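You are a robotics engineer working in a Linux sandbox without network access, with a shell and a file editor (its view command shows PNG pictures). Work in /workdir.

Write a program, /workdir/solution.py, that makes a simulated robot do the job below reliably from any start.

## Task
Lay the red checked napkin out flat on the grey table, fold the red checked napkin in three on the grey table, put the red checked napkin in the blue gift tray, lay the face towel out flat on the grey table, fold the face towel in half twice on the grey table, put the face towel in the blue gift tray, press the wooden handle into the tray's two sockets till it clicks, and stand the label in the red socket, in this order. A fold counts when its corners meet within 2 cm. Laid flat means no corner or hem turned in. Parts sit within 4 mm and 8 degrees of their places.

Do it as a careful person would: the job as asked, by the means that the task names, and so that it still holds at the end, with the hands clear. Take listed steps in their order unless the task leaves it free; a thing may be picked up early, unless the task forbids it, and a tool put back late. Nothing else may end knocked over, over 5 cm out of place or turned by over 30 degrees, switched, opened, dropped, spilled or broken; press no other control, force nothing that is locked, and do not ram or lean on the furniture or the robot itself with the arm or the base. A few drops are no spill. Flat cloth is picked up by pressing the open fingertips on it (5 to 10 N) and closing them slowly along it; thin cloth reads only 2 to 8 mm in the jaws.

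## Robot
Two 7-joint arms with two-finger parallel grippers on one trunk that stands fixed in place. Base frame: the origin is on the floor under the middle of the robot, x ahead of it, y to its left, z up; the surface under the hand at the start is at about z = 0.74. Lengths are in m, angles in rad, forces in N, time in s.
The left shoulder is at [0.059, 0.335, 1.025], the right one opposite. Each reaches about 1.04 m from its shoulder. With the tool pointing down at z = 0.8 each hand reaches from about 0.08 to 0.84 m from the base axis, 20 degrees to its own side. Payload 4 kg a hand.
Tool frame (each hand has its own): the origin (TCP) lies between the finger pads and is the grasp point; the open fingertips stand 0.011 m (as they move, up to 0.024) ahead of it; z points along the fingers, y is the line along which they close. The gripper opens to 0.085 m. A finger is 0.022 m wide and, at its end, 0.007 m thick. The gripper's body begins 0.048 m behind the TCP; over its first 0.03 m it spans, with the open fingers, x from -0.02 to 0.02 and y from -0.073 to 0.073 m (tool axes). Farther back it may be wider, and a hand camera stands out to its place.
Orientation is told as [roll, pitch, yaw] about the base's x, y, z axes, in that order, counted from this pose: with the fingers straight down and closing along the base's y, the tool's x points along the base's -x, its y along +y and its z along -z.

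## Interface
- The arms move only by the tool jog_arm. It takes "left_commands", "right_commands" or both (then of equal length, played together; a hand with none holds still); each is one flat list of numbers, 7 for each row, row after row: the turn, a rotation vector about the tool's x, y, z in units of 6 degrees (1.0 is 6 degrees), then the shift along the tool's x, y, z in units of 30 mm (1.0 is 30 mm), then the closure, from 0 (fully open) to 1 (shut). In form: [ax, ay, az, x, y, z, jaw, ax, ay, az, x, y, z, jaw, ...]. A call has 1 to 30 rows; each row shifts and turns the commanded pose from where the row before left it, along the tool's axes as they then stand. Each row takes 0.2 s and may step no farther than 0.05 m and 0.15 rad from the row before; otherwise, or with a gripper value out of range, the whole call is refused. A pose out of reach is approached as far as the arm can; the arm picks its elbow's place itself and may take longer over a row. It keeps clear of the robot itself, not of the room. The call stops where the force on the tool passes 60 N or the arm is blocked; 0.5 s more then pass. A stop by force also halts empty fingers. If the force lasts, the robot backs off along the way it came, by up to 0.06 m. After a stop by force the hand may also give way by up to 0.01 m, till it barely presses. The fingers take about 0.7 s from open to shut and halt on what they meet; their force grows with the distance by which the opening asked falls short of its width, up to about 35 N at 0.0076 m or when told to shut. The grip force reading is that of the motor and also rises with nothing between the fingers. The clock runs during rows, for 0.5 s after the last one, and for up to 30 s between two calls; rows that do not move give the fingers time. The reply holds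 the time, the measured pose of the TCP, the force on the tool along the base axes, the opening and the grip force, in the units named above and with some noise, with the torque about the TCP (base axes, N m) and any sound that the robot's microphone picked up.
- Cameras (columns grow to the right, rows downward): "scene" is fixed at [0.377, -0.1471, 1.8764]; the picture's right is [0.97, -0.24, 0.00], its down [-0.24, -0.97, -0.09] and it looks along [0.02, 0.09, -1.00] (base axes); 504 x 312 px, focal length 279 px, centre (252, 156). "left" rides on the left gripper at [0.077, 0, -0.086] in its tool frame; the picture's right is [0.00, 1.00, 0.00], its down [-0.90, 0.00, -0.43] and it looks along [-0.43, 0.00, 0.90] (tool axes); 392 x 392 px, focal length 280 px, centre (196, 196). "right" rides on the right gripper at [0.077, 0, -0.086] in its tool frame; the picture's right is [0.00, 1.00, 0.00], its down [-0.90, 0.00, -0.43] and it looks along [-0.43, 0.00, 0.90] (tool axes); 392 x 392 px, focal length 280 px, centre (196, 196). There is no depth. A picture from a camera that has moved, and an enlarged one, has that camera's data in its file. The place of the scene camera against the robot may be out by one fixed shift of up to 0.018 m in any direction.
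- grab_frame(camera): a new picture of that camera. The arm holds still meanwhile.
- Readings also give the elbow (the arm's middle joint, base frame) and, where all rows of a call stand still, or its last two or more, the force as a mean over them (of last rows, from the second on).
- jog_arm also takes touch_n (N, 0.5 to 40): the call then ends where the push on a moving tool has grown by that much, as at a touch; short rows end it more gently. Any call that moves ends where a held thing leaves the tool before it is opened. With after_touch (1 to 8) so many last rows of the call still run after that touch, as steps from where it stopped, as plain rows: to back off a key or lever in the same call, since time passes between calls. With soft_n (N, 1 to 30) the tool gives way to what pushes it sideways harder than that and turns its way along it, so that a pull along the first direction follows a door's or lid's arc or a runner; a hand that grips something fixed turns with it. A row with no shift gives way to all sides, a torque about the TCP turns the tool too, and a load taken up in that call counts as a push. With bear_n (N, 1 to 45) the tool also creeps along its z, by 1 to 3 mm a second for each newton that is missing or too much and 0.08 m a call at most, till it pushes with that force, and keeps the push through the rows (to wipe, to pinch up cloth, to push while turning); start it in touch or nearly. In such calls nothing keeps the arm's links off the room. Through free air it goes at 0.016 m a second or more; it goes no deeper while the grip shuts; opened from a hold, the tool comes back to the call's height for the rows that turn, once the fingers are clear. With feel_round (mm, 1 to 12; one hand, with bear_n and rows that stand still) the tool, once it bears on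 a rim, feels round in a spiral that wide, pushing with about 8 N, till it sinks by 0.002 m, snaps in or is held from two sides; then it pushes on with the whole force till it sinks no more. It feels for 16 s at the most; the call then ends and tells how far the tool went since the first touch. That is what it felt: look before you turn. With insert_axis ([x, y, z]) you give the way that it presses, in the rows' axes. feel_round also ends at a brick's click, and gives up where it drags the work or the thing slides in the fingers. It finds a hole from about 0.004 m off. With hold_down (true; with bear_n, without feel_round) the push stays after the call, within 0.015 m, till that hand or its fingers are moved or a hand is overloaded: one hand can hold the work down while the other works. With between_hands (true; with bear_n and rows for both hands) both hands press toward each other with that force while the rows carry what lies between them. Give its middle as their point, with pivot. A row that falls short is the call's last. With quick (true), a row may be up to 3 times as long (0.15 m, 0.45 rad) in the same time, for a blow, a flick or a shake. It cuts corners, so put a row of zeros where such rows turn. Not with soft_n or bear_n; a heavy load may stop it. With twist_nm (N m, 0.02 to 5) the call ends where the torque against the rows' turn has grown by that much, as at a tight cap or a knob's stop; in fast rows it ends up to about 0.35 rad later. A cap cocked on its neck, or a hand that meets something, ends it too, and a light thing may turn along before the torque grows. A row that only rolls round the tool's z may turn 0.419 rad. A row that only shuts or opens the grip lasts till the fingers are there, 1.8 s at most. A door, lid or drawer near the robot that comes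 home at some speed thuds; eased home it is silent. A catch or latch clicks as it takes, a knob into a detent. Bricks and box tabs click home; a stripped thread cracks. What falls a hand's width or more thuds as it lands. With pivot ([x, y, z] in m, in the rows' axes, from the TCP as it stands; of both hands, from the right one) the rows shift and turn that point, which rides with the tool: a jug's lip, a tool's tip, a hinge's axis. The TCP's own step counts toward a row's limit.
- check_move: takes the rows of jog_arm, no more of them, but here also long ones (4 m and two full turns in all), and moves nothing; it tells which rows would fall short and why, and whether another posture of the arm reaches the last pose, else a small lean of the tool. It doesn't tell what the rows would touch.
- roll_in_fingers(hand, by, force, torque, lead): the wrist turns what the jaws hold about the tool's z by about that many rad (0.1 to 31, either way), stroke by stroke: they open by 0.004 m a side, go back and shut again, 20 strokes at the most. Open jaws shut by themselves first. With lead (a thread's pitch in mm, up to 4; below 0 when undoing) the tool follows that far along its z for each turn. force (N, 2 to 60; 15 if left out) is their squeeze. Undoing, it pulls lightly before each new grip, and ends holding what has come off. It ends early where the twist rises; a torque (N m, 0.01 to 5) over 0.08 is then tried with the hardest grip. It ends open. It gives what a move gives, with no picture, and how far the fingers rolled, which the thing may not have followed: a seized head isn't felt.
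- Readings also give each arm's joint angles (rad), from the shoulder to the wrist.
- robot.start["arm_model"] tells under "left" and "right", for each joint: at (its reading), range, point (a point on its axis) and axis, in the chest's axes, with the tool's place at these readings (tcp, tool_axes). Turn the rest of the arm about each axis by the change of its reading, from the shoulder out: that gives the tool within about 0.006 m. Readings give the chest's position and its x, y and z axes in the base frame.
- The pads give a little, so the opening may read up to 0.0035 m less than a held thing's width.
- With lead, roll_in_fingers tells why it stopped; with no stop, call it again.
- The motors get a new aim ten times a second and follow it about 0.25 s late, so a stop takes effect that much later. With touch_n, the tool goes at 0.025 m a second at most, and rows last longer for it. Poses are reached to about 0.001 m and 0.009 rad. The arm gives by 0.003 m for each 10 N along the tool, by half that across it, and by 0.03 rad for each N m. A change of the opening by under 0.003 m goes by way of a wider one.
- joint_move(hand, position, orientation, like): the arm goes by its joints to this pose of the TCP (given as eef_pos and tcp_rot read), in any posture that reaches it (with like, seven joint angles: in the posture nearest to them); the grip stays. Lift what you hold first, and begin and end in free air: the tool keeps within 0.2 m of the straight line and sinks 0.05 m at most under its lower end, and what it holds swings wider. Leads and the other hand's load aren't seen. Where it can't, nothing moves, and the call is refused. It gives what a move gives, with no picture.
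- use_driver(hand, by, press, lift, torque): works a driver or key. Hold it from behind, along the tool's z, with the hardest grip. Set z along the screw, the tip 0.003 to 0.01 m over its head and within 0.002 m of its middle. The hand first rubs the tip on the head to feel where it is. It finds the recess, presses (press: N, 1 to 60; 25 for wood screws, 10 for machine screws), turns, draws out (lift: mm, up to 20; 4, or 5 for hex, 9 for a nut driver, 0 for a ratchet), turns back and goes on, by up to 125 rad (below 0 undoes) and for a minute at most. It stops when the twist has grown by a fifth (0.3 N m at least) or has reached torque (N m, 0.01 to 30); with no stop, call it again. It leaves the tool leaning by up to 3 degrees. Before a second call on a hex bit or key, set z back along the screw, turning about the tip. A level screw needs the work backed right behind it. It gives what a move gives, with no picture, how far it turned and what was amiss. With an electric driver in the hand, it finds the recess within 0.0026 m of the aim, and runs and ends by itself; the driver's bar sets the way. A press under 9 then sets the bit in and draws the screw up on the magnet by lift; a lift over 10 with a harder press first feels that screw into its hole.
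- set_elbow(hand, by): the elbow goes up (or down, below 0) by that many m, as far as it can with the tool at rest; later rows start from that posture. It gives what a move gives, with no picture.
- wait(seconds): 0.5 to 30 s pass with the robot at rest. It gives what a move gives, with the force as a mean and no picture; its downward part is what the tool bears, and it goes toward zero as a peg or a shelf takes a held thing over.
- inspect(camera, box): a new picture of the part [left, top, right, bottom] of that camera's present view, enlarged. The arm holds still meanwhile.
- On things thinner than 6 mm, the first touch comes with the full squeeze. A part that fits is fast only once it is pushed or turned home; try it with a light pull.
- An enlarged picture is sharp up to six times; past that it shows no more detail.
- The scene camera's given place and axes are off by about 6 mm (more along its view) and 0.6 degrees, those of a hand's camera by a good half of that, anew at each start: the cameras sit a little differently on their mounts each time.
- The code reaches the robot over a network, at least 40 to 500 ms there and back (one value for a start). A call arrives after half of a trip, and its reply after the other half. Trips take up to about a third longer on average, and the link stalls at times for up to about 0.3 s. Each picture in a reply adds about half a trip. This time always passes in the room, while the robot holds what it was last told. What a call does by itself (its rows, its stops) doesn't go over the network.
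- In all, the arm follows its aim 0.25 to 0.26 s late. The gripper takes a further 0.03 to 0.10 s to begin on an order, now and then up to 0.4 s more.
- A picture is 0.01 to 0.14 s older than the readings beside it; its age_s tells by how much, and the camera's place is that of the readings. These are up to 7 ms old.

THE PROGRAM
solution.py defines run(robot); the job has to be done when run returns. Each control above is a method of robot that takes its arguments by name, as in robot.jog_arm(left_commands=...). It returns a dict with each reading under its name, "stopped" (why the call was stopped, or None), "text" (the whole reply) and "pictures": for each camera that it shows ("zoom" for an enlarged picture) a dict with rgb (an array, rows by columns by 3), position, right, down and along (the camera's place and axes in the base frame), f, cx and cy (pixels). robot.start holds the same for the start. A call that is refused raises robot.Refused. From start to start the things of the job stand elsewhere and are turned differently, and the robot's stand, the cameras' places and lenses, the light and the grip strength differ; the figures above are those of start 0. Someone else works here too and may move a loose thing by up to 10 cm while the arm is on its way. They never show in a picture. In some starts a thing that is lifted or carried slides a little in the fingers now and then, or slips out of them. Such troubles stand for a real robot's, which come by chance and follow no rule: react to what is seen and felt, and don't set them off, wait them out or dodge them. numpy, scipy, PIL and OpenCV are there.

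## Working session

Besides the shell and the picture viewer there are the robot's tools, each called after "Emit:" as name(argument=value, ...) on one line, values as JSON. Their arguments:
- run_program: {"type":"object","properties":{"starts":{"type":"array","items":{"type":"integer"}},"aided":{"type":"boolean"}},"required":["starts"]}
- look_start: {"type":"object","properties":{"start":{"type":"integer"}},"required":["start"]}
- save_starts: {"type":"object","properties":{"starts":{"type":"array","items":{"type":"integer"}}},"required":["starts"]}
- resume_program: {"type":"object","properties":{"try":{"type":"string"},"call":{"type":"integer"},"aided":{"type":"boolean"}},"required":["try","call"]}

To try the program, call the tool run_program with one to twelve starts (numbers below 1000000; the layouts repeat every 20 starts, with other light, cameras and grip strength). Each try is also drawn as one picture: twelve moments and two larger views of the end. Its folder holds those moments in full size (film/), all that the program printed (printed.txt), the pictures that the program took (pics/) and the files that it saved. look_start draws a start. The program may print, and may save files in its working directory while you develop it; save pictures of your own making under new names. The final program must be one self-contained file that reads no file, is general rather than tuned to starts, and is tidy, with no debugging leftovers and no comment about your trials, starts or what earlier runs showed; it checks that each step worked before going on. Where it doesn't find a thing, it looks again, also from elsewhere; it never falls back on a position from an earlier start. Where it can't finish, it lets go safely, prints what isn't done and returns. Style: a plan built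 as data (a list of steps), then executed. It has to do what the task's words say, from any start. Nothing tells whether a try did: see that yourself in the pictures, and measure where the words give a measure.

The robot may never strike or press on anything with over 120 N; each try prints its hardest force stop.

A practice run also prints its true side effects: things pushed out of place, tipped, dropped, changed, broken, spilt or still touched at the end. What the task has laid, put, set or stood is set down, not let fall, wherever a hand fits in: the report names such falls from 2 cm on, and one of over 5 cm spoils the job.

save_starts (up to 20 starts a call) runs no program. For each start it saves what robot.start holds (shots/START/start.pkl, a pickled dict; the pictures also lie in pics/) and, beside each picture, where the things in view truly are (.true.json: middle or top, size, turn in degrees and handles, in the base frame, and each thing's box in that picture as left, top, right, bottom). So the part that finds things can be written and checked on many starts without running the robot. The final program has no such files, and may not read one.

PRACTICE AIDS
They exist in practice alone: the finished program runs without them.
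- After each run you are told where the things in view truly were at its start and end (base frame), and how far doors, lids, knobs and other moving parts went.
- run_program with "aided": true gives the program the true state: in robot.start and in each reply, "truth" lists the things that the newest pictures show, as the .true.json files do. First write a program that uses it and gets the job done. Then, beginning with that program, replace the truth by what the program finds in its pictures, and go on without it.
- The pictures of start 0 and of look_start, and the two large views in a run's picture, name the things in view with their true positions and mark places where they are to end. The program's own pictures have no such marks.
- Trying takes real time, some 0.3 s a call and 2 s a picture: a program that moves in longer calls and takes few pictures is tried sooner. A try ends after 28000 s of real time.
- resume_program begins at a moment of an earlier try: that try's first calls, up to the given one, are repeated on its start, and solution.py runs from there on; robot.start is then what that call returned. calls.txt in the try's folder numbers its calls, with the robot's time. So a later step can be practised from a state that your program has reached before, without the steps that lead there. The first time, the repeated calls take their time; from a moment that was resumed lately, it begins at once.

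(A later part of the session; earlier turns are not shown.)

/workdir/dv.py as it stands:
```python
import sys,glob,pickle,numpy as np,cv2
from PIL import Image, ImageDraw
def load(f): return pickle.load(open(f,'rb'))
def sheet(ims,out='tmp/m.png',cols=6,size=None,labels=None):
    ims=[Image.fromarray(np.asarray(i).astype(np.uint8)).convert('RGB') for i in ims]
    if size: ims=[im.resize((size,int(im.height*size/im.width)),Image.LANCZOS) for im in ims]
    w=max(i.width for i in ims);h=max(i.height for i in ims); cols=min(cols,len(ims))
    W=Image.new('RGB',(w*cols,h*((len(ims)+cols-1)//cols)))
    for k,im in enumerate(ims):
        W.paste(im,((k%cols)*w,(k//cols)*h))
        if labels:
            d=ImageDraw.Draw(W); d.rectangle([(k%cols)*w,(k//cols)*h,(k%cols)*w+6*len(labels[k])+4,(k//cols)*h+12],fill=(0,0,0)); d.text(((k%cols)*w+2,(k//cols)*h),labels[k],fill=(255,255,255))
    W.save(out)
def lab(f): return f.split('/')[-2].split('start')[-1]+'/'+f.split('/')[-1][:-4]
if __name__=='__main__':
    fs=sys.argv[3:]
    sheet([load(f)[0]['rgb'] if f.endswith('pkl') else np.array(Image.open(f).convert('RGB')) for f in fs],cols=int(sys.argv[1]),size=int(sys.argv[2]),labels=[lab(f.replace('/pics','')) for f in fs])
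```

```bash
cd /workdir && for k in 0 1 2 3; do echo == $k; cut -c1-520 runs/018_start$k/log.txt | sed 's/^ *[0-9]* //'; done; python3 dv.py 6 300 runs/018_start0/v*.pkl
```

```text
== 0
cached 0
gripped | ["right joints allow a turn about the tool's z of: [4.887, -2.269]"] [0.6, 0.5, -0.1] [0.04, -0.08, -0.02] [0.6202, -0.0925, 0.8853, -1.329, 0.0, 0.0] 0.007
lifted | ["right joints allow a turn about the tool's z of: [4.712, -2.094]"] [-0.8, -0.1, 0.2] [0.0, -0.03, 0.0] [0.6206, -0.0938, 0.9164, -1.329, 0.0, -0.002] 0.007
hover | ["right joints allow a turn about the tool's z of: [5.934, -2.269]"] [-0.1, -0.1, -0.5] [0.03, 0.03, 0.02] [0.5007, -0.4147, 0.9406, -1.571, -0.003, 0.0] 0.007
truth tray handle {'centre': [0.501, -0.415, 0.874], 'yaw': -90.0, 'tilt': 0}
touch | ["right joints allow a turn about the tool's z of: [5.934, -2.269]", "stopped in row 6 (right hand): the force on the tool changed by as much as was asked; the commanded pose now lies on the row's line, as far along as the tool got"] [0.2, -0.4, 0.2] [0.06, 0.04, 0.01] [0.5016, -0.4153, 0.9352, -1.571, -0.002, 0.002] 0.007
truth tray handle {'centre': [0.502, -0.416, 0.868], 'yaw': -90.0, 'tilt': 0}
STOP stopped in row 2 (right hand): it sank and bears again, or is held fro [] {'right': [0.499, -0.414, 0.901, -1.571, -0.01, 0.002]}
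felt | ["right joints allow a turn about the tool's z of: [5.76, -2.269]", 'the right tool went since the first touch: [-0.0025, 0.0008, -0.0338]', 'heard: snap', 'stopped in row 2 (right hand): it sank and bears again, or is held from two sides; the commanded pose is now the measured one'] [-0.7, 0.8, 0.6] [0.04, 0.01, -0.01] [0.499, -0.4143, 0.901, -1.571, -0.01, 0.002] 0.007
truth tray handle {'centre': [0.499, -0.415, 0.834], 'yaw': -90.0, 'tilt': 0}
truth gift tray {'centre': [0.491, -0.415, 0.769], 'yaw': -90.0, 'tilt': 0}
pressed | ["right joints allow a turn about the tool's z of: [5.76, -2.269]"] [-6.9, 0.0, 24.5] [0.05, 0.12, 0.01] [0.5004, -0.4146, 0.9009, -1.571, -0.014, 0.007] 0.007
truth tray handle {'centre': [0.5, -0.415, 0.834], 'yaw': -90.0, 'tilt': 0}
gripped | ["right joints allow a turn about the tool's z of: [4.363, -2.269]"] [-0.4, 0.1, -0.8] [0.02, 0.01, -0.03] [0.5814, 0.0631, 0.8243, -1.328, 0.004, -0.002] 0.0047
lifted | ["right joints allow a turn about the tool's z of: [4.363, -2.269]"] [-0.3, 0.4, -0.5] [0.01, 0.03, 0.01] [0.5814, 0.0627, 0.855, -1.328, 0.004, -0.002] 0.0047
hover | ["right joints allow a turn about the tool's z of: [5.061, -2.793]"] [-0.3, 0.0, 0.3] [-0.02, -0.03, -0.02] [0.3138, -0.4165, 0.8865, -1.567, 0.004, -0.007] 0.0047
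truth label {'centre': [0.314, -0.418, 0.852], 'yaw': -90.0, 'tilt': 4}
touch | ["right joints allow a turn about the tool's z of: [6.283, -2.793]"] [0.4, -0.8, 0.0] [0.0, -0.01, 0.0] [0.3118, -0.4145, 0.8632, -1.567, 0.003, -0.005] 0.0047
felt | ["right joints allow a turn about the tool's z of: [6.283, -2.793]", 'the right tool went since the first touch: [-0.0008, -0.0006, -0.0015]'] [3.0, 1.0, 8.2] [-0.06, -0.07, 0.01] [0.3117, -0.4155, 0.8464, -1.588, 0.003, 0.0] 0.0047
truth label {'centre': [0.312, -0.418, 0.813], 'yaw': -89.0, 'tilt': 1}
truth label {'centre': [0.312, -0.417, 0.813], 'yaw': -89.0, 'tilt': 2}
== 1
cached 1
gripped | ["right joints allow a turn about the tool's z of: [4.712, -2.094]"] [-0.6, 0.4, 0.8] [0.01, -0.09, -0.01] [0.656, -0.1306, 0.8865, -1.401, 0.0, -0.003] 0.0067
lifted | ["right joints allow a turn about the tool's z of: [4.538, -2.094]"] [0.2, 0.4, 0.4] [0.01, 0.01, 0.01] [0.6553, -0.1316, 0.9157, -1.4, 0.0, -0.005] 0.0067
hover | ["right joints allow a turn about the tool's z of: [5.934, -2.269]"] [-0.3, -0.2, -0.1] [0.03, 0.03, 0.0] [0.5007, -0.4147, 0.9435, -1.569, -0.004, -0.002] 0.0067
truth tray handle {'centre': [0.501, -0.415, 0.876], 'yaw': -90.0, 'tilt': 0}
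touch | ["right joints allow a turn about the tool's z of: [5.76, -2.269]"] [0.3, 0.1, 0.2] [-0.02, -0.01, -0.01] [0.5006, -0.4157, 0.9233, -1.569, -0.004, -0.003] 0.0067
truth tray handle {'centre': [0.5, -0.416, 0.855], 'yaw': -90.0, 'tilt': 0}
STOP stopped in row 2 (right hand): it sank and bears again, or is held fro [] {'right': [0.501, -0.416, 0.902, -1.569, -0.001, 0.002]}
felt | ["right joints allow a turn about the tool's z of: [5.76, -2.269]", 'the right tool went since the first touch: [-0.0001, 0.0001, -0.0008]', 'heard: snap', 'stopped in row 2 (right hand): it sank and bears again, or is held from two sides; the commanded pose is now the measured one'] [0.2, -0.5, 0.5] [-0.01, 0.05, -0.02] [0.5009, -0.4159, 0.9022, -1.569, -0.001, 0.002] 0.0067
truth tray handle {'centre': [0.501, -0.416, 0.834], 'yaw': -90.0, 'tilt': 0}
truth gift tray {'centre': [0.493, -0.416, 0.769], 'yaw': -90.0, 'tilt': 0}
pressed | ["right joints allow a turn about the tool's z of: [5.76, -2.269]"] [-5.9, -0.2, 22.9] [-0.02, 0.12, 0.05] [0.5012, -0.4158, 0.9016, -1.569, -0.007, 0.005] 0.0067
truth tray handle {'centre': [0.501, -0.416, 0.834], 'yaw': -90.0, 'tilt': 0}
gripped | ["right joints allow a turn about the tool's z of: [4.363, -2.269]"] [0.0, -0.6, 0.8] [0.04, 0.05, 0.02] [0.6294, 0.0276, 0.825, -1.398, 0.005, 0.0] 0.0047
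lifted | ["right joints allow a turn about the tool's z of: [4.363, -2.269]"] [-0.7, 0.8, 0.2] [0.04, -0.01, -0.01] [0.6293, 0.0264, 0.8554, -1.398, 0.005, 0.0] 0.0047
hover | ["right joints allow a turn about the tool's z of: [5.061, -2.793]"] [0.6, -0.1, 0.2] [0.01, 0.0, 0.06] [0.3139, -0.4146, 0.8817, -1.571, 0.003, -0.002] 0.0047
truth label {'centre': [0.314, -0.416, 0.847], 'yaw': -90.0, 'tilt': 3}
touch | ["right joints allow a turn about the tool's z of: [5.061, -2.793]", "stopped in row 6 (right hand): the force on the tool changed by as much as was asked; the commanded pose now lies on the row's line, as far along as the tool got"] [0.3, 0.2, -0.5] [0.01, -0.02, 0.02] [0.3135, -0.4139, 0.8745, -1.573, 0.011, -0.005] 0.0047
STOP stopped in row 2 (right hand): it sank and bears again, or is held fro [] {'right': [0.318, -0.414, 0.847, -1.573, 0.005, -0.016]}
felt | ["right joints allow a turn about the tool's z of: [6.283, -2.793]", 'the right tool went since the first touch: [0.0038, -0.0002, -0.0269]', 'stopped in row 2 (right hand): it sank and bears again, or is held from two sides; the commanded pose is now the measured one'] [-0.2, -0.4, 0.2] [0.0, 0.01, 0.01] [0.3181, -0.4145, 0.8474, -1.573, 0.005, -0.016] 0.0047
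truth label {'centre': [0.317, -0.416, 0.813], 'yaw': -90.0, 'tilt': 2}
truth label {'centre': [0.318, -0.417, 0.813], 'yaw': -90.0, 'tilt': 2}
== 2
cached 2
gripped | ["right joints allow a turn about the tool's z of: [4.712, -1.571]"] [0.1, 0.1, 0.1] [0.0, -0.04, -0.01] [0.7253, -0.1351, 0.8875, -1.153, -0.005, 0.007] 0.007
lifted | ["right joints allow a turn about the tool's z of: [4.712, -1.571]"] [0.0, -0.6, -0.3] [0.01, 0.02, -0.01] [0.7261, -0.1359, 0.9172, -1.154, -0.004, 0.028] 0.007
hover | ["right joints allow a turn about the tool's z of: [5.934, -2.269]"] [-0.1, 0.5, 0.2] [0.02, -0.01, -0.01] [0.5018, -0.4141, 0.9442, -1.566, 0.003, -0.002] 0.007
truth tray handle {'centre': [0.502, -0.414, 0.875], 'yaw': -90.0, 'tilt': 0}
touch | ["right joints allow a turn about the tool's z of: [5.934, -2.269]", "stopped in row 5 (right hand): the force on the tool changed by as much as was asked; the commanded pose now lies on the row's line, as far along as the tool got"] [-0.4, 0.4, 0.4] [-0.04, 0.03, -0.02] [0.5012, -0.4155, 0.9377, -1.566, 0.002, -0.002] 0.007
truth tray handle {'centre': [0.501, -0.416, 0.869], 'yaw': -90.0, 'tilt': 0}
STOP stopped in row 2 (right hand): it sank and bears again, or is held fro [] {'right': [0.5, -0.415, 0.903, -1.567, 0.007, 0.003]}
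felt | ["right joints allow a turn about the tool's z of: [5.76, -2.269]", 'the right tool went since the first touch: [-0.0014, -0.0001, -0.0332]', 'heard: snap', 'stopped in row 2 (right hand): it sank and bears again, or is held from two sides; the commanded pose is now the measured one'] [-0.8, 0.3, 0.1] [0.04, 0.03, -0.03] [0.5, -0.4149, 0.9032, -1.567, 0.007, 0.003] 0.007
truth tray handle {'centre': [0.5, -0.416, 0.834], 'yaw': -90.0, 'tilt': 0}
truth gift tray {'centre': [0.492, -0.416, 0.769], 'yaw': -90.0, 'tilt': 0}
pressed | ["right joints allow a turn about the tool's z of: [5.76, -2.269]"] [-6.0, 0.3, 22.9] [0.0, 0.11, 0.01] [0.5006, -0.4149, 0.9014, -1.567, 0.002, 0.009] 0.007
truth tray handle {'centre': [0.501, -0.416, 0.834], 'yaw': -90.0, 'tilt': 0}
gripped | ["right joints allow a turn about the tool's z of: [4.538, -1.92]"] [0.5, 0.0, 3.1] [0.04, -0.02, -0.02] [0.6628, 0.0082, 0.8284, -1.15, 0.01, -0.002] 0.0032
lifted | ["right joints allow a turn about the tool's z of: [4.538, -1.745]"] [0.0, 0.2, 0.4] [-0.01, 0.01, 0.01] [0.6644, 0.0098, 0.8555, -1.15, 0.009, -0.003] 0.0032
hover | ["right joints allow a turn about the tool's z of: [5.061, -2.793]"] [-0.2, 0.0, -1.3] [-0.02, -0.04, 0.03] [0.3141, -0.4147, 0.8835, -1.567, 0.003, -0.005] 0.0032
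truth label {'centre': [0.314, -0.414, 0.845], 'yaw': -90.0, 'tilt': 2}
touch | ["right joints allow a turn about the tool's z of: [5.061, -2.793]", "stopped in row 5 (right hand): the force on the tool changed by as much as was asked; the commanded pose now lies on the row's line, as far along as the tool got"] [0.7, -0.1, 0.6] [0.03, 0.02, 0.0] [0.3142, -0.4146, 0.8778, -1.567, 0.003, -0.005] 0.0032
STOP stopped in row 2 (right hand): it sank and bears again, or is held fro [] {'right': [0.312, -0.417, 0.852, -1.568, 0.0, -0.007]}
felt | ["right joints allow a turn about the tool's z of: [6.283, -2.793]", 'the right tool went since the first touch: [-0.0028, -0.0026, -0.0258]', 'stopped in row 2 (right hand): it sank and bears again, or is held from two sides; the commanded pose is now the measured one'] [-0.2, -0.1, 0.7] [-0.04, 0.02, 0.01] [0.3115, -0.4172, 0.852, -1.568, 0.0, -0.007] 0.0032
truth label {'centre': [0.311, -0.416, 0.813], 'yaw': -90.0, 'tilt': 2}
truth label {'centre': [0.311, -0.416, 0.813], 'yaw': -90.0, 'tilt': 2}
== 3
cached 3
gripped | ["right joints allow a turn about the tool's z of: [4.014, -2.269]"] [0.2, 0.2, -0.5] [-0.02, -0.08, 0.0] [0.698, -0.103, 0.8868, -1.707, 0.002, 0.003] 0.0066
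lifted | ["right joints allow a turn about the tool's z of: [4.014, -2.269]"] [0.0, -0.2, 0.2] [-0.02, 0.0, 0.03] [0.698, -0.103, 0.917, -1.707, 0.002, 0.001] 0.0066
hover | ["right joints allow a turn about the tool's z of: [5.934, -2.269]"] [-0.8, -0.2, -0.1] [-0.02, 0.02, -0.01] [0.4993, -0.4147, 0.9434, -1.571, 0.002, -0.002] 0.0066
truth tray handle {'centre': [0.5, -0.416, 0.876], 'yaw': -90.0, 'tilt': 0}
touch | ["right joints allow a turn about the tool's z of: [5.76, -2.269]"] [0.0, 1.1, -0.6] [-0.02, 0.0, -0.03] [0.5004, -0.4154, 0.9246, -1.571, 0.0, 0.0] 0.0066
truth tray handle {'centre': [0.5, -0.416, 0.856], 'yaw': -90.0, 'tilt': 0}
STOP stopped in row 2 (right hand): it sank and bears again, or is held fro [] {'right': [0.5, -0.415, 0.903, -1.571, 0.0, 0.001]}
felt | ["right joints allow a turn about the tool's z of: [5.76, -2.269]", 'the right tool went since the first touch: [0.0002, 0.0001, -0.0008]', 'heard: snap', 'stopped in row 2 (right hand): it sank and bears again, or is held from two sides; the commanded pose is now the measured one'] [0.0, 0.7, -0.3] [-0.01, 0.04, -0.01] [0.5005, -0.4152, 0.9026, -1.571, 0.0, 0.001] 0.0066
truth tray handle {'centre': [0.5, -0.416, 0.834], 'yaw': -90.0, 'tilt': 0}
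truth gift tray {'centre': [0.492, -0.416, 0.769], 'yaw': -90.0, 'tilt': 0}
pressed | ["right joints allow a turn about the tool's z of: [5.76, -2.269]"] [-5.8, -1.2, 24.6] [0.09, 0.11, 0.0] [0.5009, -0.4151, 0.9025, -1.571, -0.002, 0.005] 0.0066
truth tray handle {'centre': [0.501, -0.416, 0.834], 'yaw': -90.0, 'tilt': 0}
gripped | ["right joints allow a turn about the tool's z of: [3.84, -2.443]"] [-0.3, -0.9, 0.2] [0.0, 0.07, -0.04] [0.7197, 0.0533, 0.8251, -1.712, 0.129, 0.15] 0.0045
lifted | ["right joints allow a turn about the tool's z of: [3.84, -2.443]"] [0.1, -0.2, -1.0] [0.02, 0.0, 0.02] [0.72, 0.0535, 0.8549, -1.709, 0.138, 0.166] 0.0045
hover | ["right joints allow a turn about the tool's z of: [4.887, -2.793]"] [-1.1, 0.2, -0.8] [-0.03, -0.01, -0.01] [0.3139, -0.4147, 0.8819, -1.571, 0.004, -0.002] 0.0045
truth label {'centre': [0.313, -0.411, 0.849], 'yaw': -88.0, 'tilt': 30}
touch | ["right joints allow a turn about the tool's z of: [6.283, -2.793]"] [-0.1, -0.1, -0.7] [-0.06, 0.02, -0.01] [0.3142, -0.4153, 0.8622, -1.571, 0.004, -0.002] 0.0045
STOP stopped in row 2 (right hand): it sank and bears again, or is held fro [] {'right': [0.315, -0.412, 0.788, -1.557, 0.08, 0.012]}
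felt | ["right joints allow a turn about the tool's z of: [6.283, -2.618]", 'the right tool went since the first touch: [0.0009, 0.003, -0.0435]', 'stopped in row 2 (right hand): it sank and bears again, or is held from two sides; the commanded pose is now the measured one'] [0.1, -0.6, 0.5] [0.0, -0.02, -0.05] [0.315, -0.412, 0.7878, -1.557, 0.08, 0.012] 0.0045
truth label {'centre': [0.315, -0.401, 0.766], 'yaw': 126.0, 'tilt': 91}
truth label {'centre': [0.315, -0.401, 0.766], 'yaw': 122.0, 'tilt': 92}
```

View /workdir/tmp/m.png

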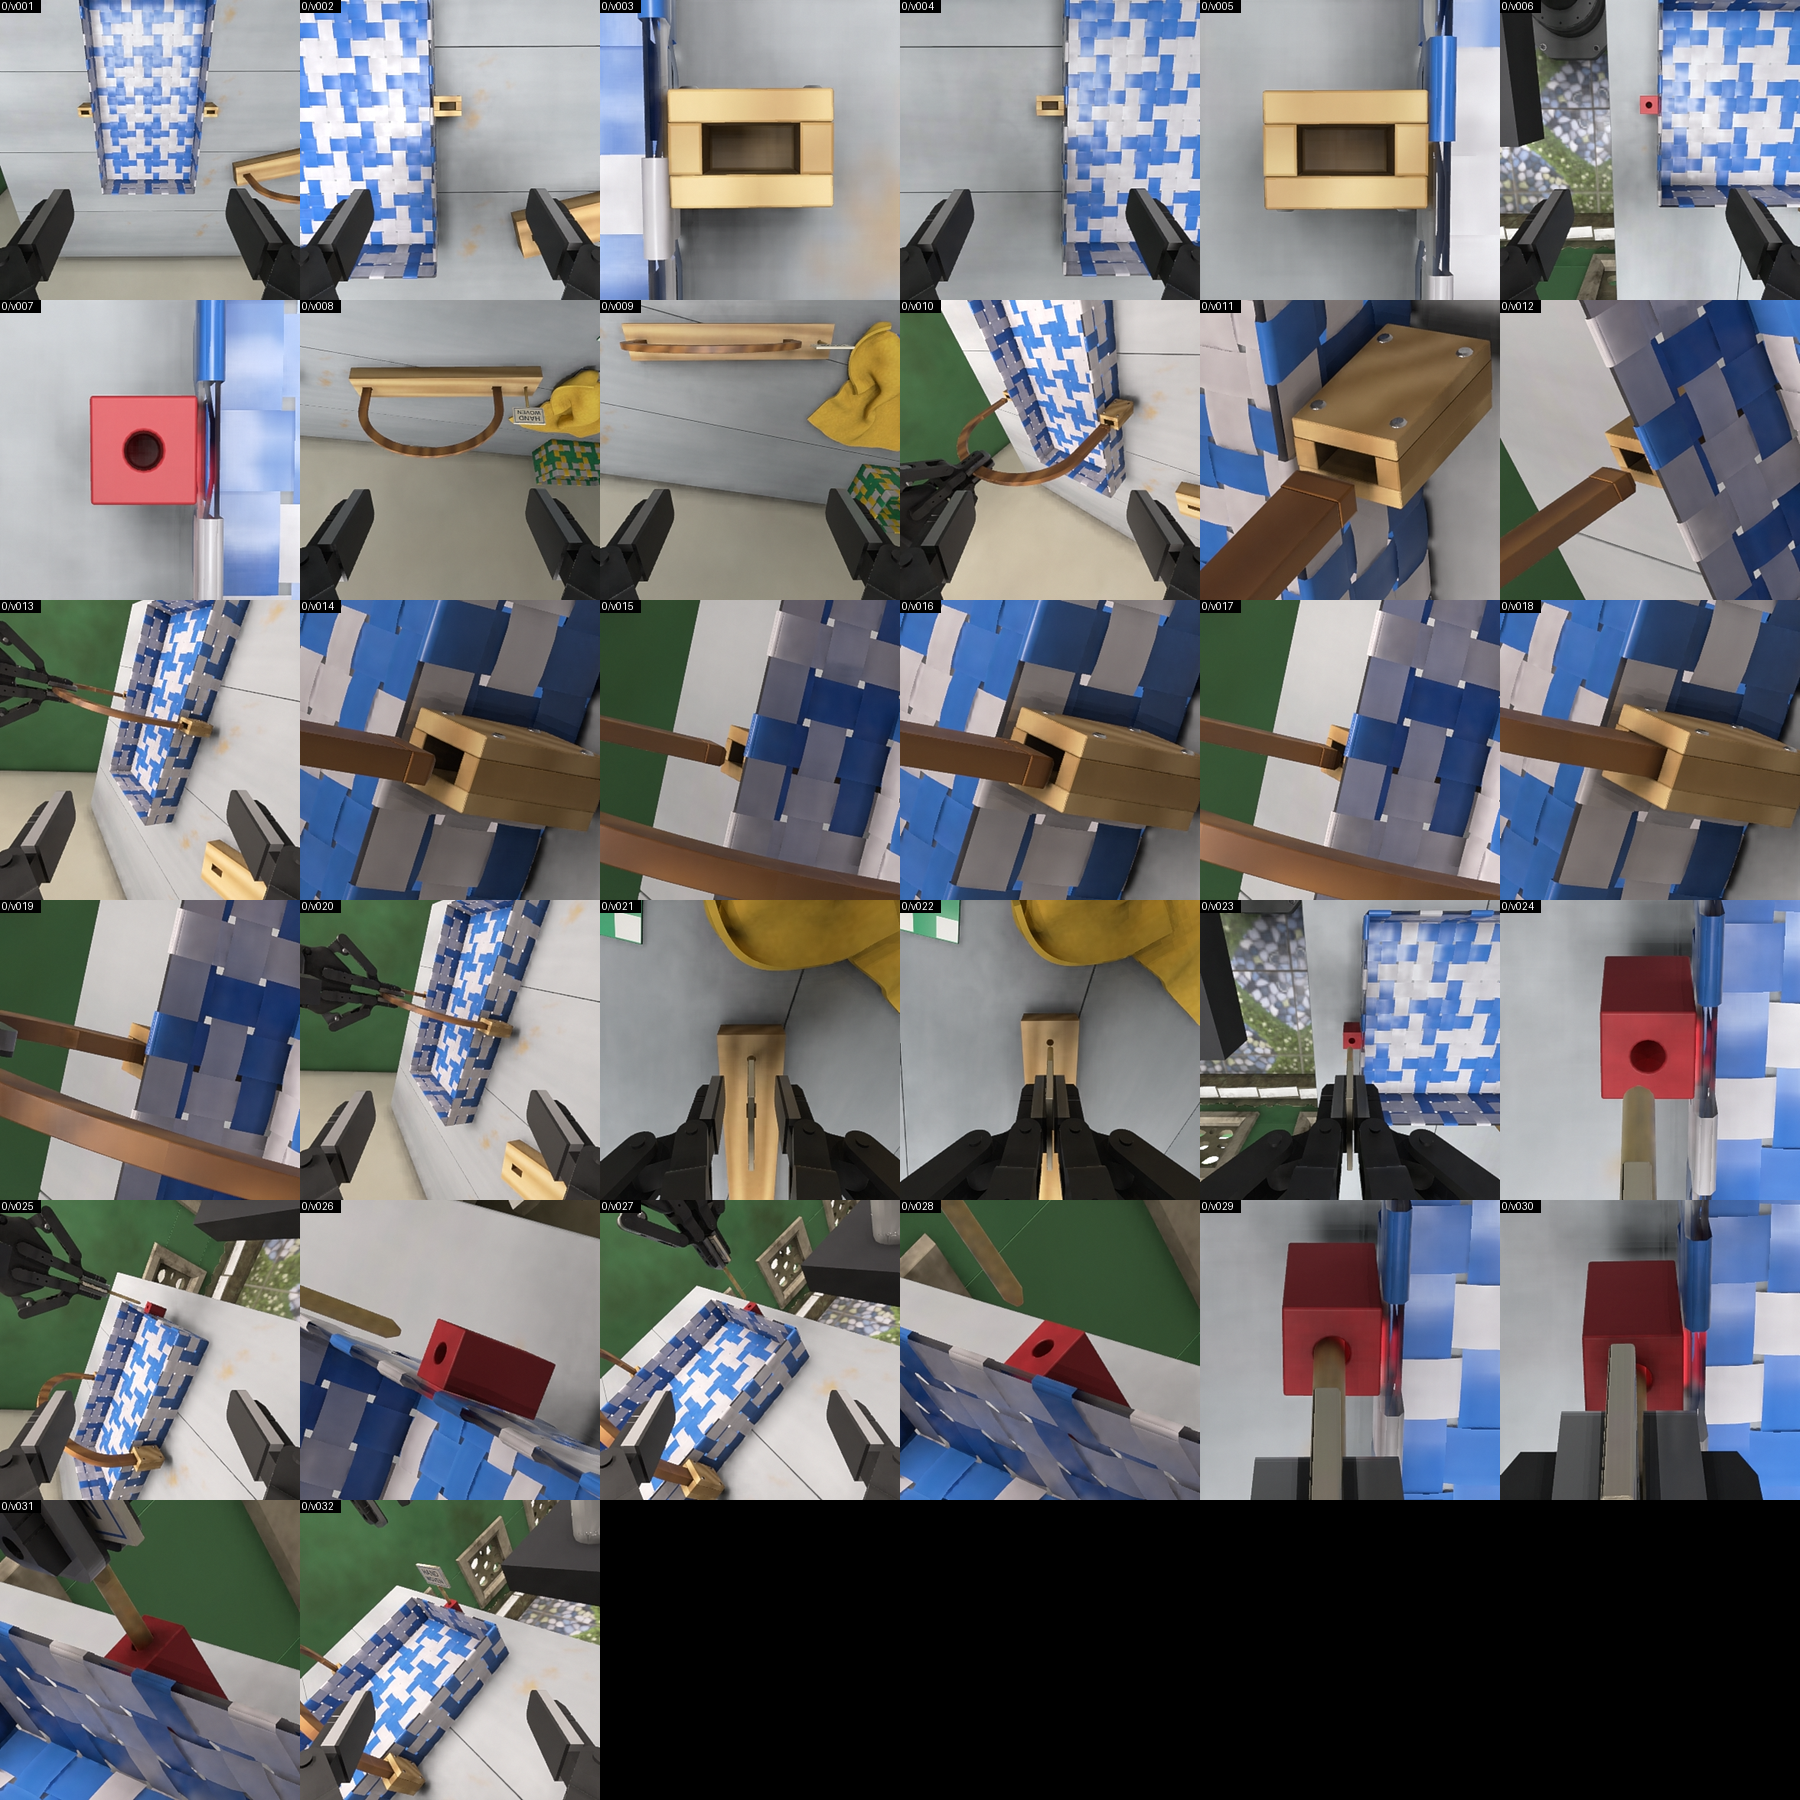

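```bash
cd /workdir; python3 -c "
import pickle
s=pickle.load(open('shots/0/start.pkl','rb'))
for h in ('left','right'): print(h,s['arm_model'][h]['range'])
"; grep -h "STOP\| fold " runs/017_start[0-5]/log.txt | grep -v "held thing" | cut -c1-420 | head -24; grep -h -A3 " probe " runs/017_start10/log.txt runs/017_start6/log.txt | cut -c1-200; grep -rh "check_move" old/ runs/00*/solution.py runs/01*/solution.py 2>/dev/null | sort | uniq | head -5; grep -rh "would fall" runs/*/printed.txt runs/*/log.txt | cut -c1-500 | head -5
```

```text
left [[-3.05433, 3.05433], [-2.19911, 2.19911], [-3.05433, 3.05433], [0.03491, 2.53073], [-3.05433, 3.05433], [-2.04204, 2.04204], [-3.05433, 3.05433]]
right [[-3.05433, 3.05433], [-2.19911, 2.19911], [-3.05433, 3.05433], [0.03491, 2.53073], [-3.05433, 3.05433], [-2.04204, 2.04204], [-3.05433, 3.05433]]
  332 fold (array([ 0.60256665, -0.25472334]), array([0.58470533, 0.02172658])) 0.277 {} [[0.56, 0.01, 0.77, 1.64, 0.0, 0.0], [0.58, -0.24, 0.77, -1.51, 0.0, -0.0]]
  767 fold (array([0.45648877, 0.00972892]), array([0.31634369, 0.00444075])) 0.277 {'adds': 2} [[0.33, -0.02, 0.77, 0.04, 0.0, -0.0], [0.44, -0.02, 0.77, -3.1, 0.0, 0.0]]
 1047 fold (array([ 0.69144887, -0.26369589]), array([0.69106203, 0.01521866])) 0.277 {'open': 0.02, 'sweep': 0.045} [[0.67, 0.0, 0.77, 1.57, 0.0, 0.0], [0.67, -0.25, 0.77, -1.57, 0.0, -0.0]]
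 1425 fold (array([0.50921913, 0.01932408]), array([0.37017974, 0.01350102])) 0.277 {'open': 0.02, 'sweep': 0.045, 'adds': 2} [[0.39, -0.02, 0.77, 0.04, 0.0, -0.0], [0.5, -0.02, 0.77, -3.1, 0.0, 0.0]]
 1594 STOP None ['left hand out of reach, approached as far as the arm can: row 4 (row 4: the arm would meet the other arm; short by 0.004 m and 0.0 rad)'] {'left': [0.402, -0.237, 0.888, 0.087, 0.0, -0.035], 'right': [0.505, -0.249, 0.894, -3.079, 0.014, -0.026]}
 1114 fold (array([ 0.6961449 , -0.25717425]), array([0.67723757, 0.01610665])) 0.277 {'tilt': 0.6} [[0.65, 0.0, 0.77, 1.64, 0.0, 0.0], [0.67, -0.24, 0.77, -1.5, 0.0, -0.0]]
 1482 fold (array([0.5223738 , 0.01014105]), array([ 0.38225491, -0.00482728])) 0.277 {'tilt': 0.6, 'adds': 2} [[0.4, -0.02, 0.77, 0.11, 0.0, -0.0], [0.51, -0.01, 0.77, -3.04, 0.0, 0.0]]
 1493 STOP None ['left hand out of reach, approached as far as the arm can: row 23 (row 23: the arm would meet the other arm; short by 0.012 m and 0.017 rad)'] {'left': [0.4, -0.006, 0.951, 0.162, 0.035, -0.017], 'right': [0.513, -0.013, 0.945, -3.014, 0.005, -0.032]}
  413 fold (array([ 0.59395453, -0.26606451]), array([0.59668706, 0.01159644])) 0.277 {'z': 0.015, 'open': 0.06} [[0.57, -0.0, 0.77, 1.56, 0.0, 0.0], [0.57, -0.25, 0.77, -1.58, 0.0, -0.0]]
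  856 fold (array([0.42822968, 0.02235425]), array([0.28340799, 0.00804707])) 0.277 {'z': 0.015, 'open': 0.06, 'adds': 2} None
  533 fold (array([ 0.61372696, -0.28360941]), array([ 0.60398877, -0.00622773])) 0.277 {'tilt': 0.6, 'open': 0.02, 'sweep': 0.04} [[0.58, -0.02, 0.77, 1.61, 0.15, 0.0], [0.59, -0.27, 0.77, -1.54, -0.15, -0.0]]
  650 STOP None ['left hand out of reach, approached as far as the arm can: row 6 (row 6: joint 6, 7 at its end (1 is at the shoulder); short by 0.003 m and 0.0 rad)'] {'left': [0.365, 0.186, 0.989, 1.213, 0.131, -0.288], 'right': [0.384, -0.211, 0.996, -0.758, -0.206, 0.051]}
  655 STOP None ['left hand out of reach, approached as far as the arm can: row 1 (row 1: joint 6, 7 at its end (1 is at the shoulder); short by 0.038 m and 0.087 rad)'] {'left': [0.364, 0.187, 0.989, 1.213, 0.124, -0.288], 'right': [0.375, -0.208, 1.022, -0.63, -0.173, 0.047]}
  659 STOP None ['left hand out of reach, approached as far as the arm can: row 1 (row 1: joint 6, 7 at its end (1 is at the shoulder); short by 0.039 m and 0.087 rad)'] {'left': [0.364, 0.188, 0.989, 1.213, 0.124, -0.288], 'right': [0.367, -0.201, 1.054, -0.52, -0.141, 0.038]}
  924 STOP None ['left hand out of reach, approached as far as the arm can: row 3 (row 3: joint 6, 7 at its end (1 is at the shoulder); short by 0.011 m and 0.017 rad)'] {'left': [0.359, -0.045, 0.959, 1.3, 0.018, 0.0], 'right': [0.308, -0.277, 1.029, -1.608, 0.478, 0.022]}
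  945 STOP None ['right hand out of reach, approached as far as the arm can: row 4 (row 4: the arm would meet the other arm; short by 0.004 m and 0.017 rad)'] {'right': [0.32, -0.237, 0.784, -1.707, -0.232, 0.122]}
  953 STOP None ["right hand out of reach, approached as far as the arm can: row 1 (row 1: the arm would meet the robot's body; short by 0.002 m and 0.0 rad)"] {'right': [0.325, -0.239, 0.775, -1.715, -0.232, 0.122]}
  992 STOP None ['left hand out of reach, approached as far as the arm can: row 6 (row 6: joint 6, 7 at its end (1 is at the shoulder); short by 0.035 m and 0.07 rad)'] {'left': [0.353, 0.1, 1.065, 1.269, 0.461, 0.004], 'right': [0.323, -0.203, 1.006, -0.911, -0.135, 0.05]}
  996 STOP None ['left hand out of reach, approached as far as the arm can: row 1 (row 1: joint 6, 7 at its end (1 is at the shoulder); short by 0.038 m and 0.07 rad)'] {'left': [0.352, 0.102, 1.065, 1.271, 0.459, 0.004], 'right': [0.324, -0.198, 1.027, -0.799, -0.124, 0.044]}
 1000 STOP None ['left hand out of reach, approached as far as the arm can: row 1 (row 1: joint 6, 7 at its end (1 is at the shoulder); short by 0.034 m and 0.07 rad)'] {'left': [0.352, 0.104, 1.064, 1.271, 0.459, 0.004], 'right': [0.325, -0.194, 1.049, -0.698, -0.104, 0.04]}
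 1004 fold (array([ 0.45826022, -0.02658041]), array([ 0.31566976, -0.02185108])) 0.277 {'tilt': 0.6, 'open': 0.02, 'sweep': 0.04, 'adds': 2} [[0.33, -0.04, 0.76, -0.03, 0.0, -0.13], [0.44, -0.04, 0.76, -3.17, 0.0, 0.13]]
 1008 STOP None ['left hand out of reach, approached as far as the arm can: row 1 (row 1: joint 6, 7 at its end (1 is at the shoulder); short by 0.007 m and 0.07 rad)'] {'left': [0.35, 0.103, 1.064, 1.259, 0.452, -0.003], 'right': [0.331, -0.186, 1.045, -0.834, -0.096, 0.042]}
 1011 STOP None ['left hand out of reach, approached as far as the arm can: row 2 (row 2: joint 6, 7 at its end (1 is at the shoulder); short by 0.004 m and 0.017 rad)'] {'left': [0.349, 0.102, 1.06, 1.25, 0.452, -0.003], 'right': [0.333, -0.182, 1.037, -0.885, -0.096, 0.045]}
 1020 STOP None ['left hand out of reach, approached as far as the arm can: row 1 (row 1: joint 6, 7 at its end (1 is at the shoulder); short by 0.006 m and 0.035 rad)'] {'left': [0.343, 0.066, 1.046, 1.204, 0.429, -0.009], 'right': [0.339, -0.2, 1.015, -1.024, -0.091, 0.052]}
 1745 probe (0.045, -0.006, 16, 0.13) 1 True
 1757 pinch (0.045, -0.006, 16, 0.13) 4 1 0
 1769 touch left t 387.4 p [0.594, 0.27, 0.768, 0.274, -0.005, -0.126] err [-0.3, 0.2, 3.2, 0.0, 0.0, 0.0] F [-1.9, 1.5, 10.7] open 0.0464 q [-0.3, 0.9, -0.5, 1.6, 0.5, 0.7, 2.5]  
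 1781 shut left t 388.8 p [0.602, 0.249, 0.771, 0.274, -0.007, -0.132] err [-0.1, 0.4, 5.1, 0.0, 0.0, 0.0] F [-0.8, 2.8, 17.0] open 0.0089 q [-0.2, 0.9, -0.5, 1.5, 0.5, 0.8, 2.4]  
--
 1883 probe (0.05, 0.012, 10, 0) 1 True
 1895 pinch (0.05, 0.012, 10, 0) 4 1 0
 1907 touch right t 412.8 p [0.547, -0.236, 0.766, -0.133, -0.605, 0.007] err [-0.4, 0.0, 2.3, 0.0, 0.0, 0.0] F [-2.5, 0.3, 7.7] open 0.0504 q [0.1, 0.8, -0.4, 2.2, 2.3, 0.7, 0.5]  
 1916 shut right t 414.2 p [0.552, -0.211, 0.769, -0.134, -0.616, 0.003] err [0.0, -0.2, 3.4, 0.0, 0.0, 0.0] F [0.0, -1.0, 11.3] open 0.0053 q [0.2, 0.8, -0.4, 2.2, 2.2, 0.7, 0.5]  
--
 1609 probe (0.035, 0.01, 7, 0) 1 True
 1621 pinch (0.035, 0.01, 7, 0) 4 1 0
 1642 touch left t 353.0 p [0.424, -0.011, 0.766, 0.005, -0.003, 0.004] err [-0.2, -0.1, 2.0, 0.0, 0.0, 0.0] F [-1.3, -0.7, 6.7] open 0.0349 q [0.6, 0.8, -0.3, 1.7, 0.4, 0.7, 2.1]  
 1655 shut left t 354.4 p [0.425, -0.028, 0.767, 0.009, 0.002, 0.007] err [0.0, 0.3, 2.5, 0.0, 0.0, 0.0] F [0.0, 2.0, 8.3] open 0.0023 q [0.6, 0.8, -0.3, 1.6, 0.4, 0.8, 2.1]  
--
 1724 probe (0.045, -0.006, 8, 0.13) 1 False
 1739 area 0.019 len [0.2604, 0.0758, 0.2623, 0.0762] fault [0.0087, 0.0082, 0.0103, 0.0103] mid [0.4224, -0.1103] True
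    r=robot.check_move(left_commands=[0,0,0,-2,0,0,0],right_commands=[0,0,0,0,2,0,0]); print({k:v for k,v in r.items()})
    r=robot.check_move(left_commands=[0,0,0,-20,0,0,0, 0,0,0,20,0,0,0]); print({k:v for k,v in r.items()})
    r=robot.check_move(left_commands=[0,0,0,0,-12,0,0],right_commands=[0,0,0,0,2,0,0]); print({k:v for k,v in r.items()})
{'stopped': None, 'text': 'left hand would fall short: row 1, 2 (row 1: joint 6 at its end (1 is at the shoulder); short by 0.348 m and 0.0 rad; another posture of the arm reaches the last pose)', 'left hand would fall short': 'row 1, 2 (row 1: joint 6 at its end (1 is at the shoulder); short by 0.348 m and 0.0 rad; another posture of the arm reaches the last pose)', 'pictures': {}}
{'stopped': None, 'text': 'right hand would fall short: row 1 (row 1: the arm is stretched; short by 0.023 m and 0.0 rad; no clear posture reaches the last pose from here; it does with the tool turned by [0.175, -0.192, 0.0] rad about the base axes)', 'right hand would fall short': 'row 1 (row 1: the arm is stretched; short by 0.023 m and 0.0 rad; no clear posture reaches the last pose from here; it does with the tool turned by [0.175, -0.192, 0.0] rad about the base axes)', 'pictures': {}}
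{'stopped': None, 'text': 'right hand would fall short: row 1 (row 1: joint 4, 6 at its end (1 is at the shoulder); short by 0.023 m and 0.0 rad; no clear posture reaches the last pose from here; it does with the tool turned by [0.175, -0.192, 0.0] rad about the base axes)', 'right hand would fall short': 'row 1 (row 1: joint 4, 6 at its end (1 is at the shoulder); short by 0.023 m and 0.0 rad; no clear posture reaches the last pose from here; it does with the tool turned by [0.175, -0.192, 0.0]
{'stopped': None, 'text': 'left hand would fall short: row 1, 2 (row 1: joint 6 at its end (1 is at the shoulder); short by 0.35 m and 0.0 rad; another posture of the arm reaches the last pose)', 'left hand would fall short': 'row 1, 2 (row 1: joint 6 at its end (1 is at the shoulder); short by 0.35 m and 0.0 rad; another posture of the arm reaches the last pose)', 'pictures': {}}
{'stopped': None, 'text': 'right hand would fall short: row 1 (row 1: joint 4 at its end (1 is at the shoulder); short by 0.023 m and 0.0 rad; no clear posture reaches the last pose from here; it does with the tool turned by [0.175, -0.192, 0.0] rad about the base axes)', 'right hand would fall short': 'row 1 (row 1: joint 4 at its end (1 is at the shoulder); short by 0.023 m and 0.0 rad; no clear posture reaches the last pose from here; it does with the tool turned by [0.175, -0.192, 0.0] rad a
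```

```bash
cd /workdir && tail -22 runs/017_start10/log.txt | cut -c1-230; tail -22 runs/017_start11/log.txt | cut -c1-230; python3 dv.py 5 392 $(ls runs/017_start10/v*.pkl | tail -7 | sed -n '1p;3p;4p;5p;7p') $(ls runs/017_start11/v*.pkl | tail -7 | sed -n '1p;3p;4p;5p;7p')
```

```text
 1666 touch left t 370.1 p [0.474, 0.002, 0.765, 1.407, 0.0, 0.004] err [-0.1, -0.0, 2.0, 0.0, 0.0, 0.0] F [-0.9, -0.3, 6.6] open 0.0246 q [0.5, 0.9, -0.3, 1.5, 0.3, 0.8, 0.8]  
 1666 touch right t 370.1 p [0.436, -0.235, 0.766, -1.735, 0.145, -0.002] err [0.0, 0.0, 2.3, 0.0, 0.0, 0.0] F [0.1, 0.1, 7.8] open 0.0242 q [-0.1, 0.7, -0.3, 2.1, 0.1, 0.4, 1.1]  
 1676 shut left t 371.4 p [0.485, -0.001, 0.766, 1.401, -0.001, 0.002] err [-0.2, -0.1, 1.8, 0.0, 0.0, 0.0] F [-1.2, -0.4, 6.1] open 0.0016 q [0.5, 0.9, -0.3, 1.5, 0.3, 0.8, 0.8]  
 1676 shut right t 371.4 p [0.448, -0.236, 0.766, -1.733, 0.149, -0.009] err [-0.2, 0.1, 2.2, 0.0, 0.0, 0.0] F [-1.6, 0.5, 7.3] open 0.0013 q [-0.1, 0.7, -0.3, 2.1, 0.1, 0.4, 1.1]  
 1683 lifted left t 372.4 p [0.488, -0.001, 0.772, 1.403, -0.003, 0.004] err [-0.1, 0.5, -3.7, 2.0, -2.0, 2.0] F [0.4, -1.0, 0.1] open 0.0016 q [0.5, 0.9, -0.3, 1.5, 0.3, 0.8, 0.8]  
 1683 lifted right t 372.4 p [0.45, -0.238, 0.775, -1.733, 0.149, -0.009] err [-0.9, -1.2, -1.0, 0.0, 0.0, 0.0] F [0.4, 0.5, -0.2] open 0.0013 q [-0.1, 0.7, -0.3, 2.0, 0.1, 0.4, 1.1]  
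 1717 down left t 375.2 p [0.609, -0.018, 0.77, 1.417, 0.12, 0.26] err [1.8, 0.5, -3.1, 5.9, 3.2, -0.1] F [0.8, -1.1, 0.7] open 0.0016 q [0.4, 1.3, -0.4, 0.5, 0.2, 1.6, 1.2]  
 1717 down right t 375.2 p [0.567, -0.259, 0.772, -1.731, 0.147, -0.597] err [-2.2, -2.6, -0.9, -0.5, -3.0, 3.0] F [-0.2, -0.7, 0.0] open 0.0013 q [-0.1, 1.2, -0.4, 0.8, 0.1, 1.7, 1.3]  
 1745 area 0.019 len [0.0829, 0.5611, 0.0201, 0.5497] fault [0.0081, 0.2815, 0.2815, 0.2739] mid [0.5609, -0.1442] True
 1745 probe (0.045, -0.006, 16, 0.13) 1 True
 1757 pinch (0.045, -0.006, 16, 0.13) 4 1 0
 1769 touch left t 387.4 p [0.594, 0.27, 0.768, 0.274, -0.005, -0.126] err [-0.3, 0.2, 3.2, 0.0, 0.0, 0.0] F [-1.9, 1.5, 10.7] open 0.0464 q [-0.3, 0.9, -0.5, 1.6, 0.5, 0.7, 2.5]  
 1781 shut left t 388.8 p [0.602, 0.249, 0.771, 0.274, -0.007, -0.132] err [-0.1, 0.4, 5.1, 0.0, 0.0, 0.0] F [-0.8, 2.8, 17.0] open 0.0089 q [-0.2, 0.9, -0.5, 1.5, 0.5, 0.8, 2.4]  
 1791 lifted left t 389.7 p [0.6, 0.244, 0.774, 0.276, 0.002, -0.129] err [-2.5, -2.1, -4.1, 2.0, 9.0, 3.0] F [0.3, 1.2, 3.8] open 0.0077 q [-0.2, 0.9, -0.5, 1.5, 0.4, 0.8, 2.4]  
 1798 probed left t 390.5 p [0.598, 0.244, 0.787, 0.276, 0.003, -0.129] err [-4.3, -1.8, -5.7, 2.0, 10.0, 3.0] F [-0.2, -0.4, 0.0] open 0.0076 q [-0.2, 0.9, -0.6, 1.5, 0.4, 0.8, 2.4]  
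 1883 probe (0.05, 0.012, 10, 0) 1 True
 1895 pinch (0.05, 0.012, 10, 0) 4 1 0
 1907 touch right t 412.8 p [0.547, -0.236, 0.766, -0.133, -0.605, 0.007] err [-0.4, 0.0, 2.3, 0.0, 0.0, 0.0] F [-2.5, 0.3, 7.7] open 0.0504 q [0.1, 0.8, -0.4, 2.2, 2.3, 0.7, 0.5]  
 1916 shut right t 414.2 p [0.552, -0.211, 0.769, -0.134, -0.616, 0.003] err [0.0, -0.2, 3.4, 0.0, 0.0, 0.0] F [0.0, -1.0, 11.3] open 0.0053 q [0.2, 0.8, -0.4, 2.2, 2.2, 0.7, 0.5]  
 1925 lifted right t 415.7 p [0.551, -0.209, 0.774, -0.133, -0.604, 0.0] err [-1.8, -0.5, -3.6, 1.0, 12.0, -3.0] F [-0.1, 0.2, 1.0] open 0.0028 q [0.2, 0.8, -0.3, 2.2, 2.2, 0.6, 0.6]  
 1929 probed right t 416.4 p [0.55, -0.208, 0.788, -0.131, -0.604, 0.0] err [-2.0, 0.4, -3.7, 3.0, 12.0, -3.0] F [0.2, 0.7, 0.0] open 0.0028 q [0.2, 0.7, -0.3, 2.2, 2.1, 0.6, 0.6]  
 2002 area 0.0176 len [0.0827, 0.2688, 0.0585, 0.2597] fault [0.0162, 0.0162, 0.0072, 0.0073] mid [0.5637, -0.1482] True
 1186 shut left t 263.2 p [0.539, -0.002, 0.766, 1.646, 0.003, -0.004] err [0.2, 0.3, 1.7, 0.0, 0.0, 0.0] F [1.5, 1.7, 5.5] open 0.0016 q [0.4, 1.0, -0.3, 1.3, 0.3, 0.9, 0.7]  
 1186 shut right t 263.2 p [0.558, -0.231, 0.767, -1.491, 0.151, 0.005] err [0.3, 0.0, 2.0, 0.0, 0.0, 0.0] F [2.2, 0.1, 6.8] open 0.0016 q [-0.2, 0.9, -0.5, 1.6, 0.4, 0.7, 1.2]  
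 1190 lifted left t 264.2 p [0.534, -0.0, 0.773, 1.647, 0.002, 0.003] err [-1.9, 1.9, -2.6, 1.0, -1.0, 7.0] F [-1.1, -0.5, 0.2] open 0.0016 q [0.4, 0.9, -0.3, 1.3, 0.3, 0.9, 0.7]  
 1190 lifted right t 264.2 p [0.553, -0.231, 0.775, -1.492, 0.15, -0.004] err [-1.5, 0.7, -1.5, -1.0, -1.0, -9.0] F [-0.1, -0.1, -0.3] open 0.0016 q [-0.2, 0.9, -0.6, 1.6, 0.4, 0.7, 1.2]  
 1202 down left t 266.8 p [0.426, -0.008, 0.77, 1.646, -0.002, 0.005] err [-2.8, 0.7, -1.6, -1.9, -2.0, 5.0] F [0.4, -2.8, 0.6] open 0.0016 q [0.6, 0.8, -0.3, 1.6, 0.3, 0.7, 0.5]  
 1202 down right t 266.8 p [0.446, -0.242, 0.773, -1.494, 0.148, -0.011] err [-1.4, 0.5, 0.2, -0.4, -2.0, -11.0] F [0.3, 2.8, 0.3] open 0.0016 q [-0.3, 0.7, -0.5, 2.0, 0.4, 0.5, 1.1]  
 1228 area 0.0453 len [0.2631, 0.1733, 0.2589, 0.1703] fault [0.0096, 0.006, 0.0068, 0.0068] mid [0.385, -0.1191] True
 1228 fold (array([ 0.27288377, -0.0062047 ]), array([ 0.33011289, -0.26299363])) 0.1753 {'z': 0.015, 'open': 0.06, 'adds': 2} None
 1232 area 0.0459 len [0.2638, 0.1734, 0.2604, 0.1762] fault [0.0108, 0.0063, 0.0063, 0.0108] mid [0.3853, -0.1191] True
 1232 probe (0.04, 0.01, 20, 0) 1 True
 1237 pinch (0.04, 0.01, 20, 0) 4 1 0
 1247 touch left t 283.4 p [0.358, -0.021, 0.763, 0.173, 0.003, 0.005] err [-0.3, 0.6, 6.1, 0.0, 0.0, 0.0] F [-1.8, 3.8, 20.4] open 0.0411 q [0.5, 0.8, -0.5, 1.8, 0.6, 0.7, 1.6]  
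 1254 shut left t 284.8 p [0.363, -0.04, 0.765, 0.176, 0.0, 0.002] err [-0.1, 0.9, 6.7, 0.0, 0.0, 0.0] F [-1.0, 6.1, 22.4] open 0.0057 q [0.6, 0.8, -0.5, 1.7, 0.6, 0.7, 1.6]  
 1260 lifted left t 285.8 p [0.362, -0.043, 0.766, 0.175, 0.003, 0.007] err [-1.9, 1.1, -4.1, -1.0, 3.0, 5.0] F [-0.7, 0.3, 0.3] open 0.0016 q [0.6, 0.8, -0.5, 1.7, 0.6, 0.7, 1.6]  
 1264 probed left t 286.6 p [0.363, -0.043, 0.783, 0.175, 0.003, 0.005] err [-1.1, 1.8, -3.0, -1.0, 3.0, 3.0] F [-0.2, -0.3, 0.0] open 0.0016 q [0.6, 0.8, -0.5, 1.7, 0.6, 0.8, 1.6]  
 1308 probe (0.045, -0.006, 8, 0) 1 True
 1313 pinch (0.045, -0.006, 8, 0) 4 1 0
 1322 touch right t 306.0 p [0.412, -0.23, 0.762, -2.944, -0.009, -0.007] err [-0.2, 0.1, 2.6, 0.0, 0.0, 0.0] F [-1.5, 0.4, 8.5] open 0.0456 q [-2.2, -0.9, -2.0, 2.1, -1.1, 0.9, 1.1]  
 1329 shut right t 307.5 p [0.409, -0.21, 0.765, -2.95, -0.004, 0.0] err [-0.1, -0.4, 2.9, 0.0, 0.0, 0.0] F [-0.7, -2.5, 9.5] open 0.0013 q [-2.1, -0.9, -2.0, 2.1, -1.1, 0.9, 1.0]  
 1334 lifted right t 308.5 p [0.407, -0.206, 0.773, -2.95, -0.012, 0.004] err [-1.6, 1.2, -0.9, 0.0, -8.0, 4.0] F [0.2, -0.7, -0.8] open 0.0013 q [-2.1, -0.9, -2.0, 2.1, -1.1, 1.0, 0.9]  
 1339 probed right t 309.3 p [0.407, -0.206, 0.789, -2.95, -0.012, 0.004] err [-1.6, 0.6, -0.4, 0.0, -8.0, 4.0] F [-0.4, 0.4, 0.2] open 0.0013 q [-2.1, -0.9, -2.0, 2.1, -1.1, 1.0, 0.9]  
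 1412 area 0.0434 len [0.2403, 0.1795, 0.2656, 0.163] fault [0.0054, 0.0093, 0.0089, 0.0108] mid [0.3865, -0.1117] True
```

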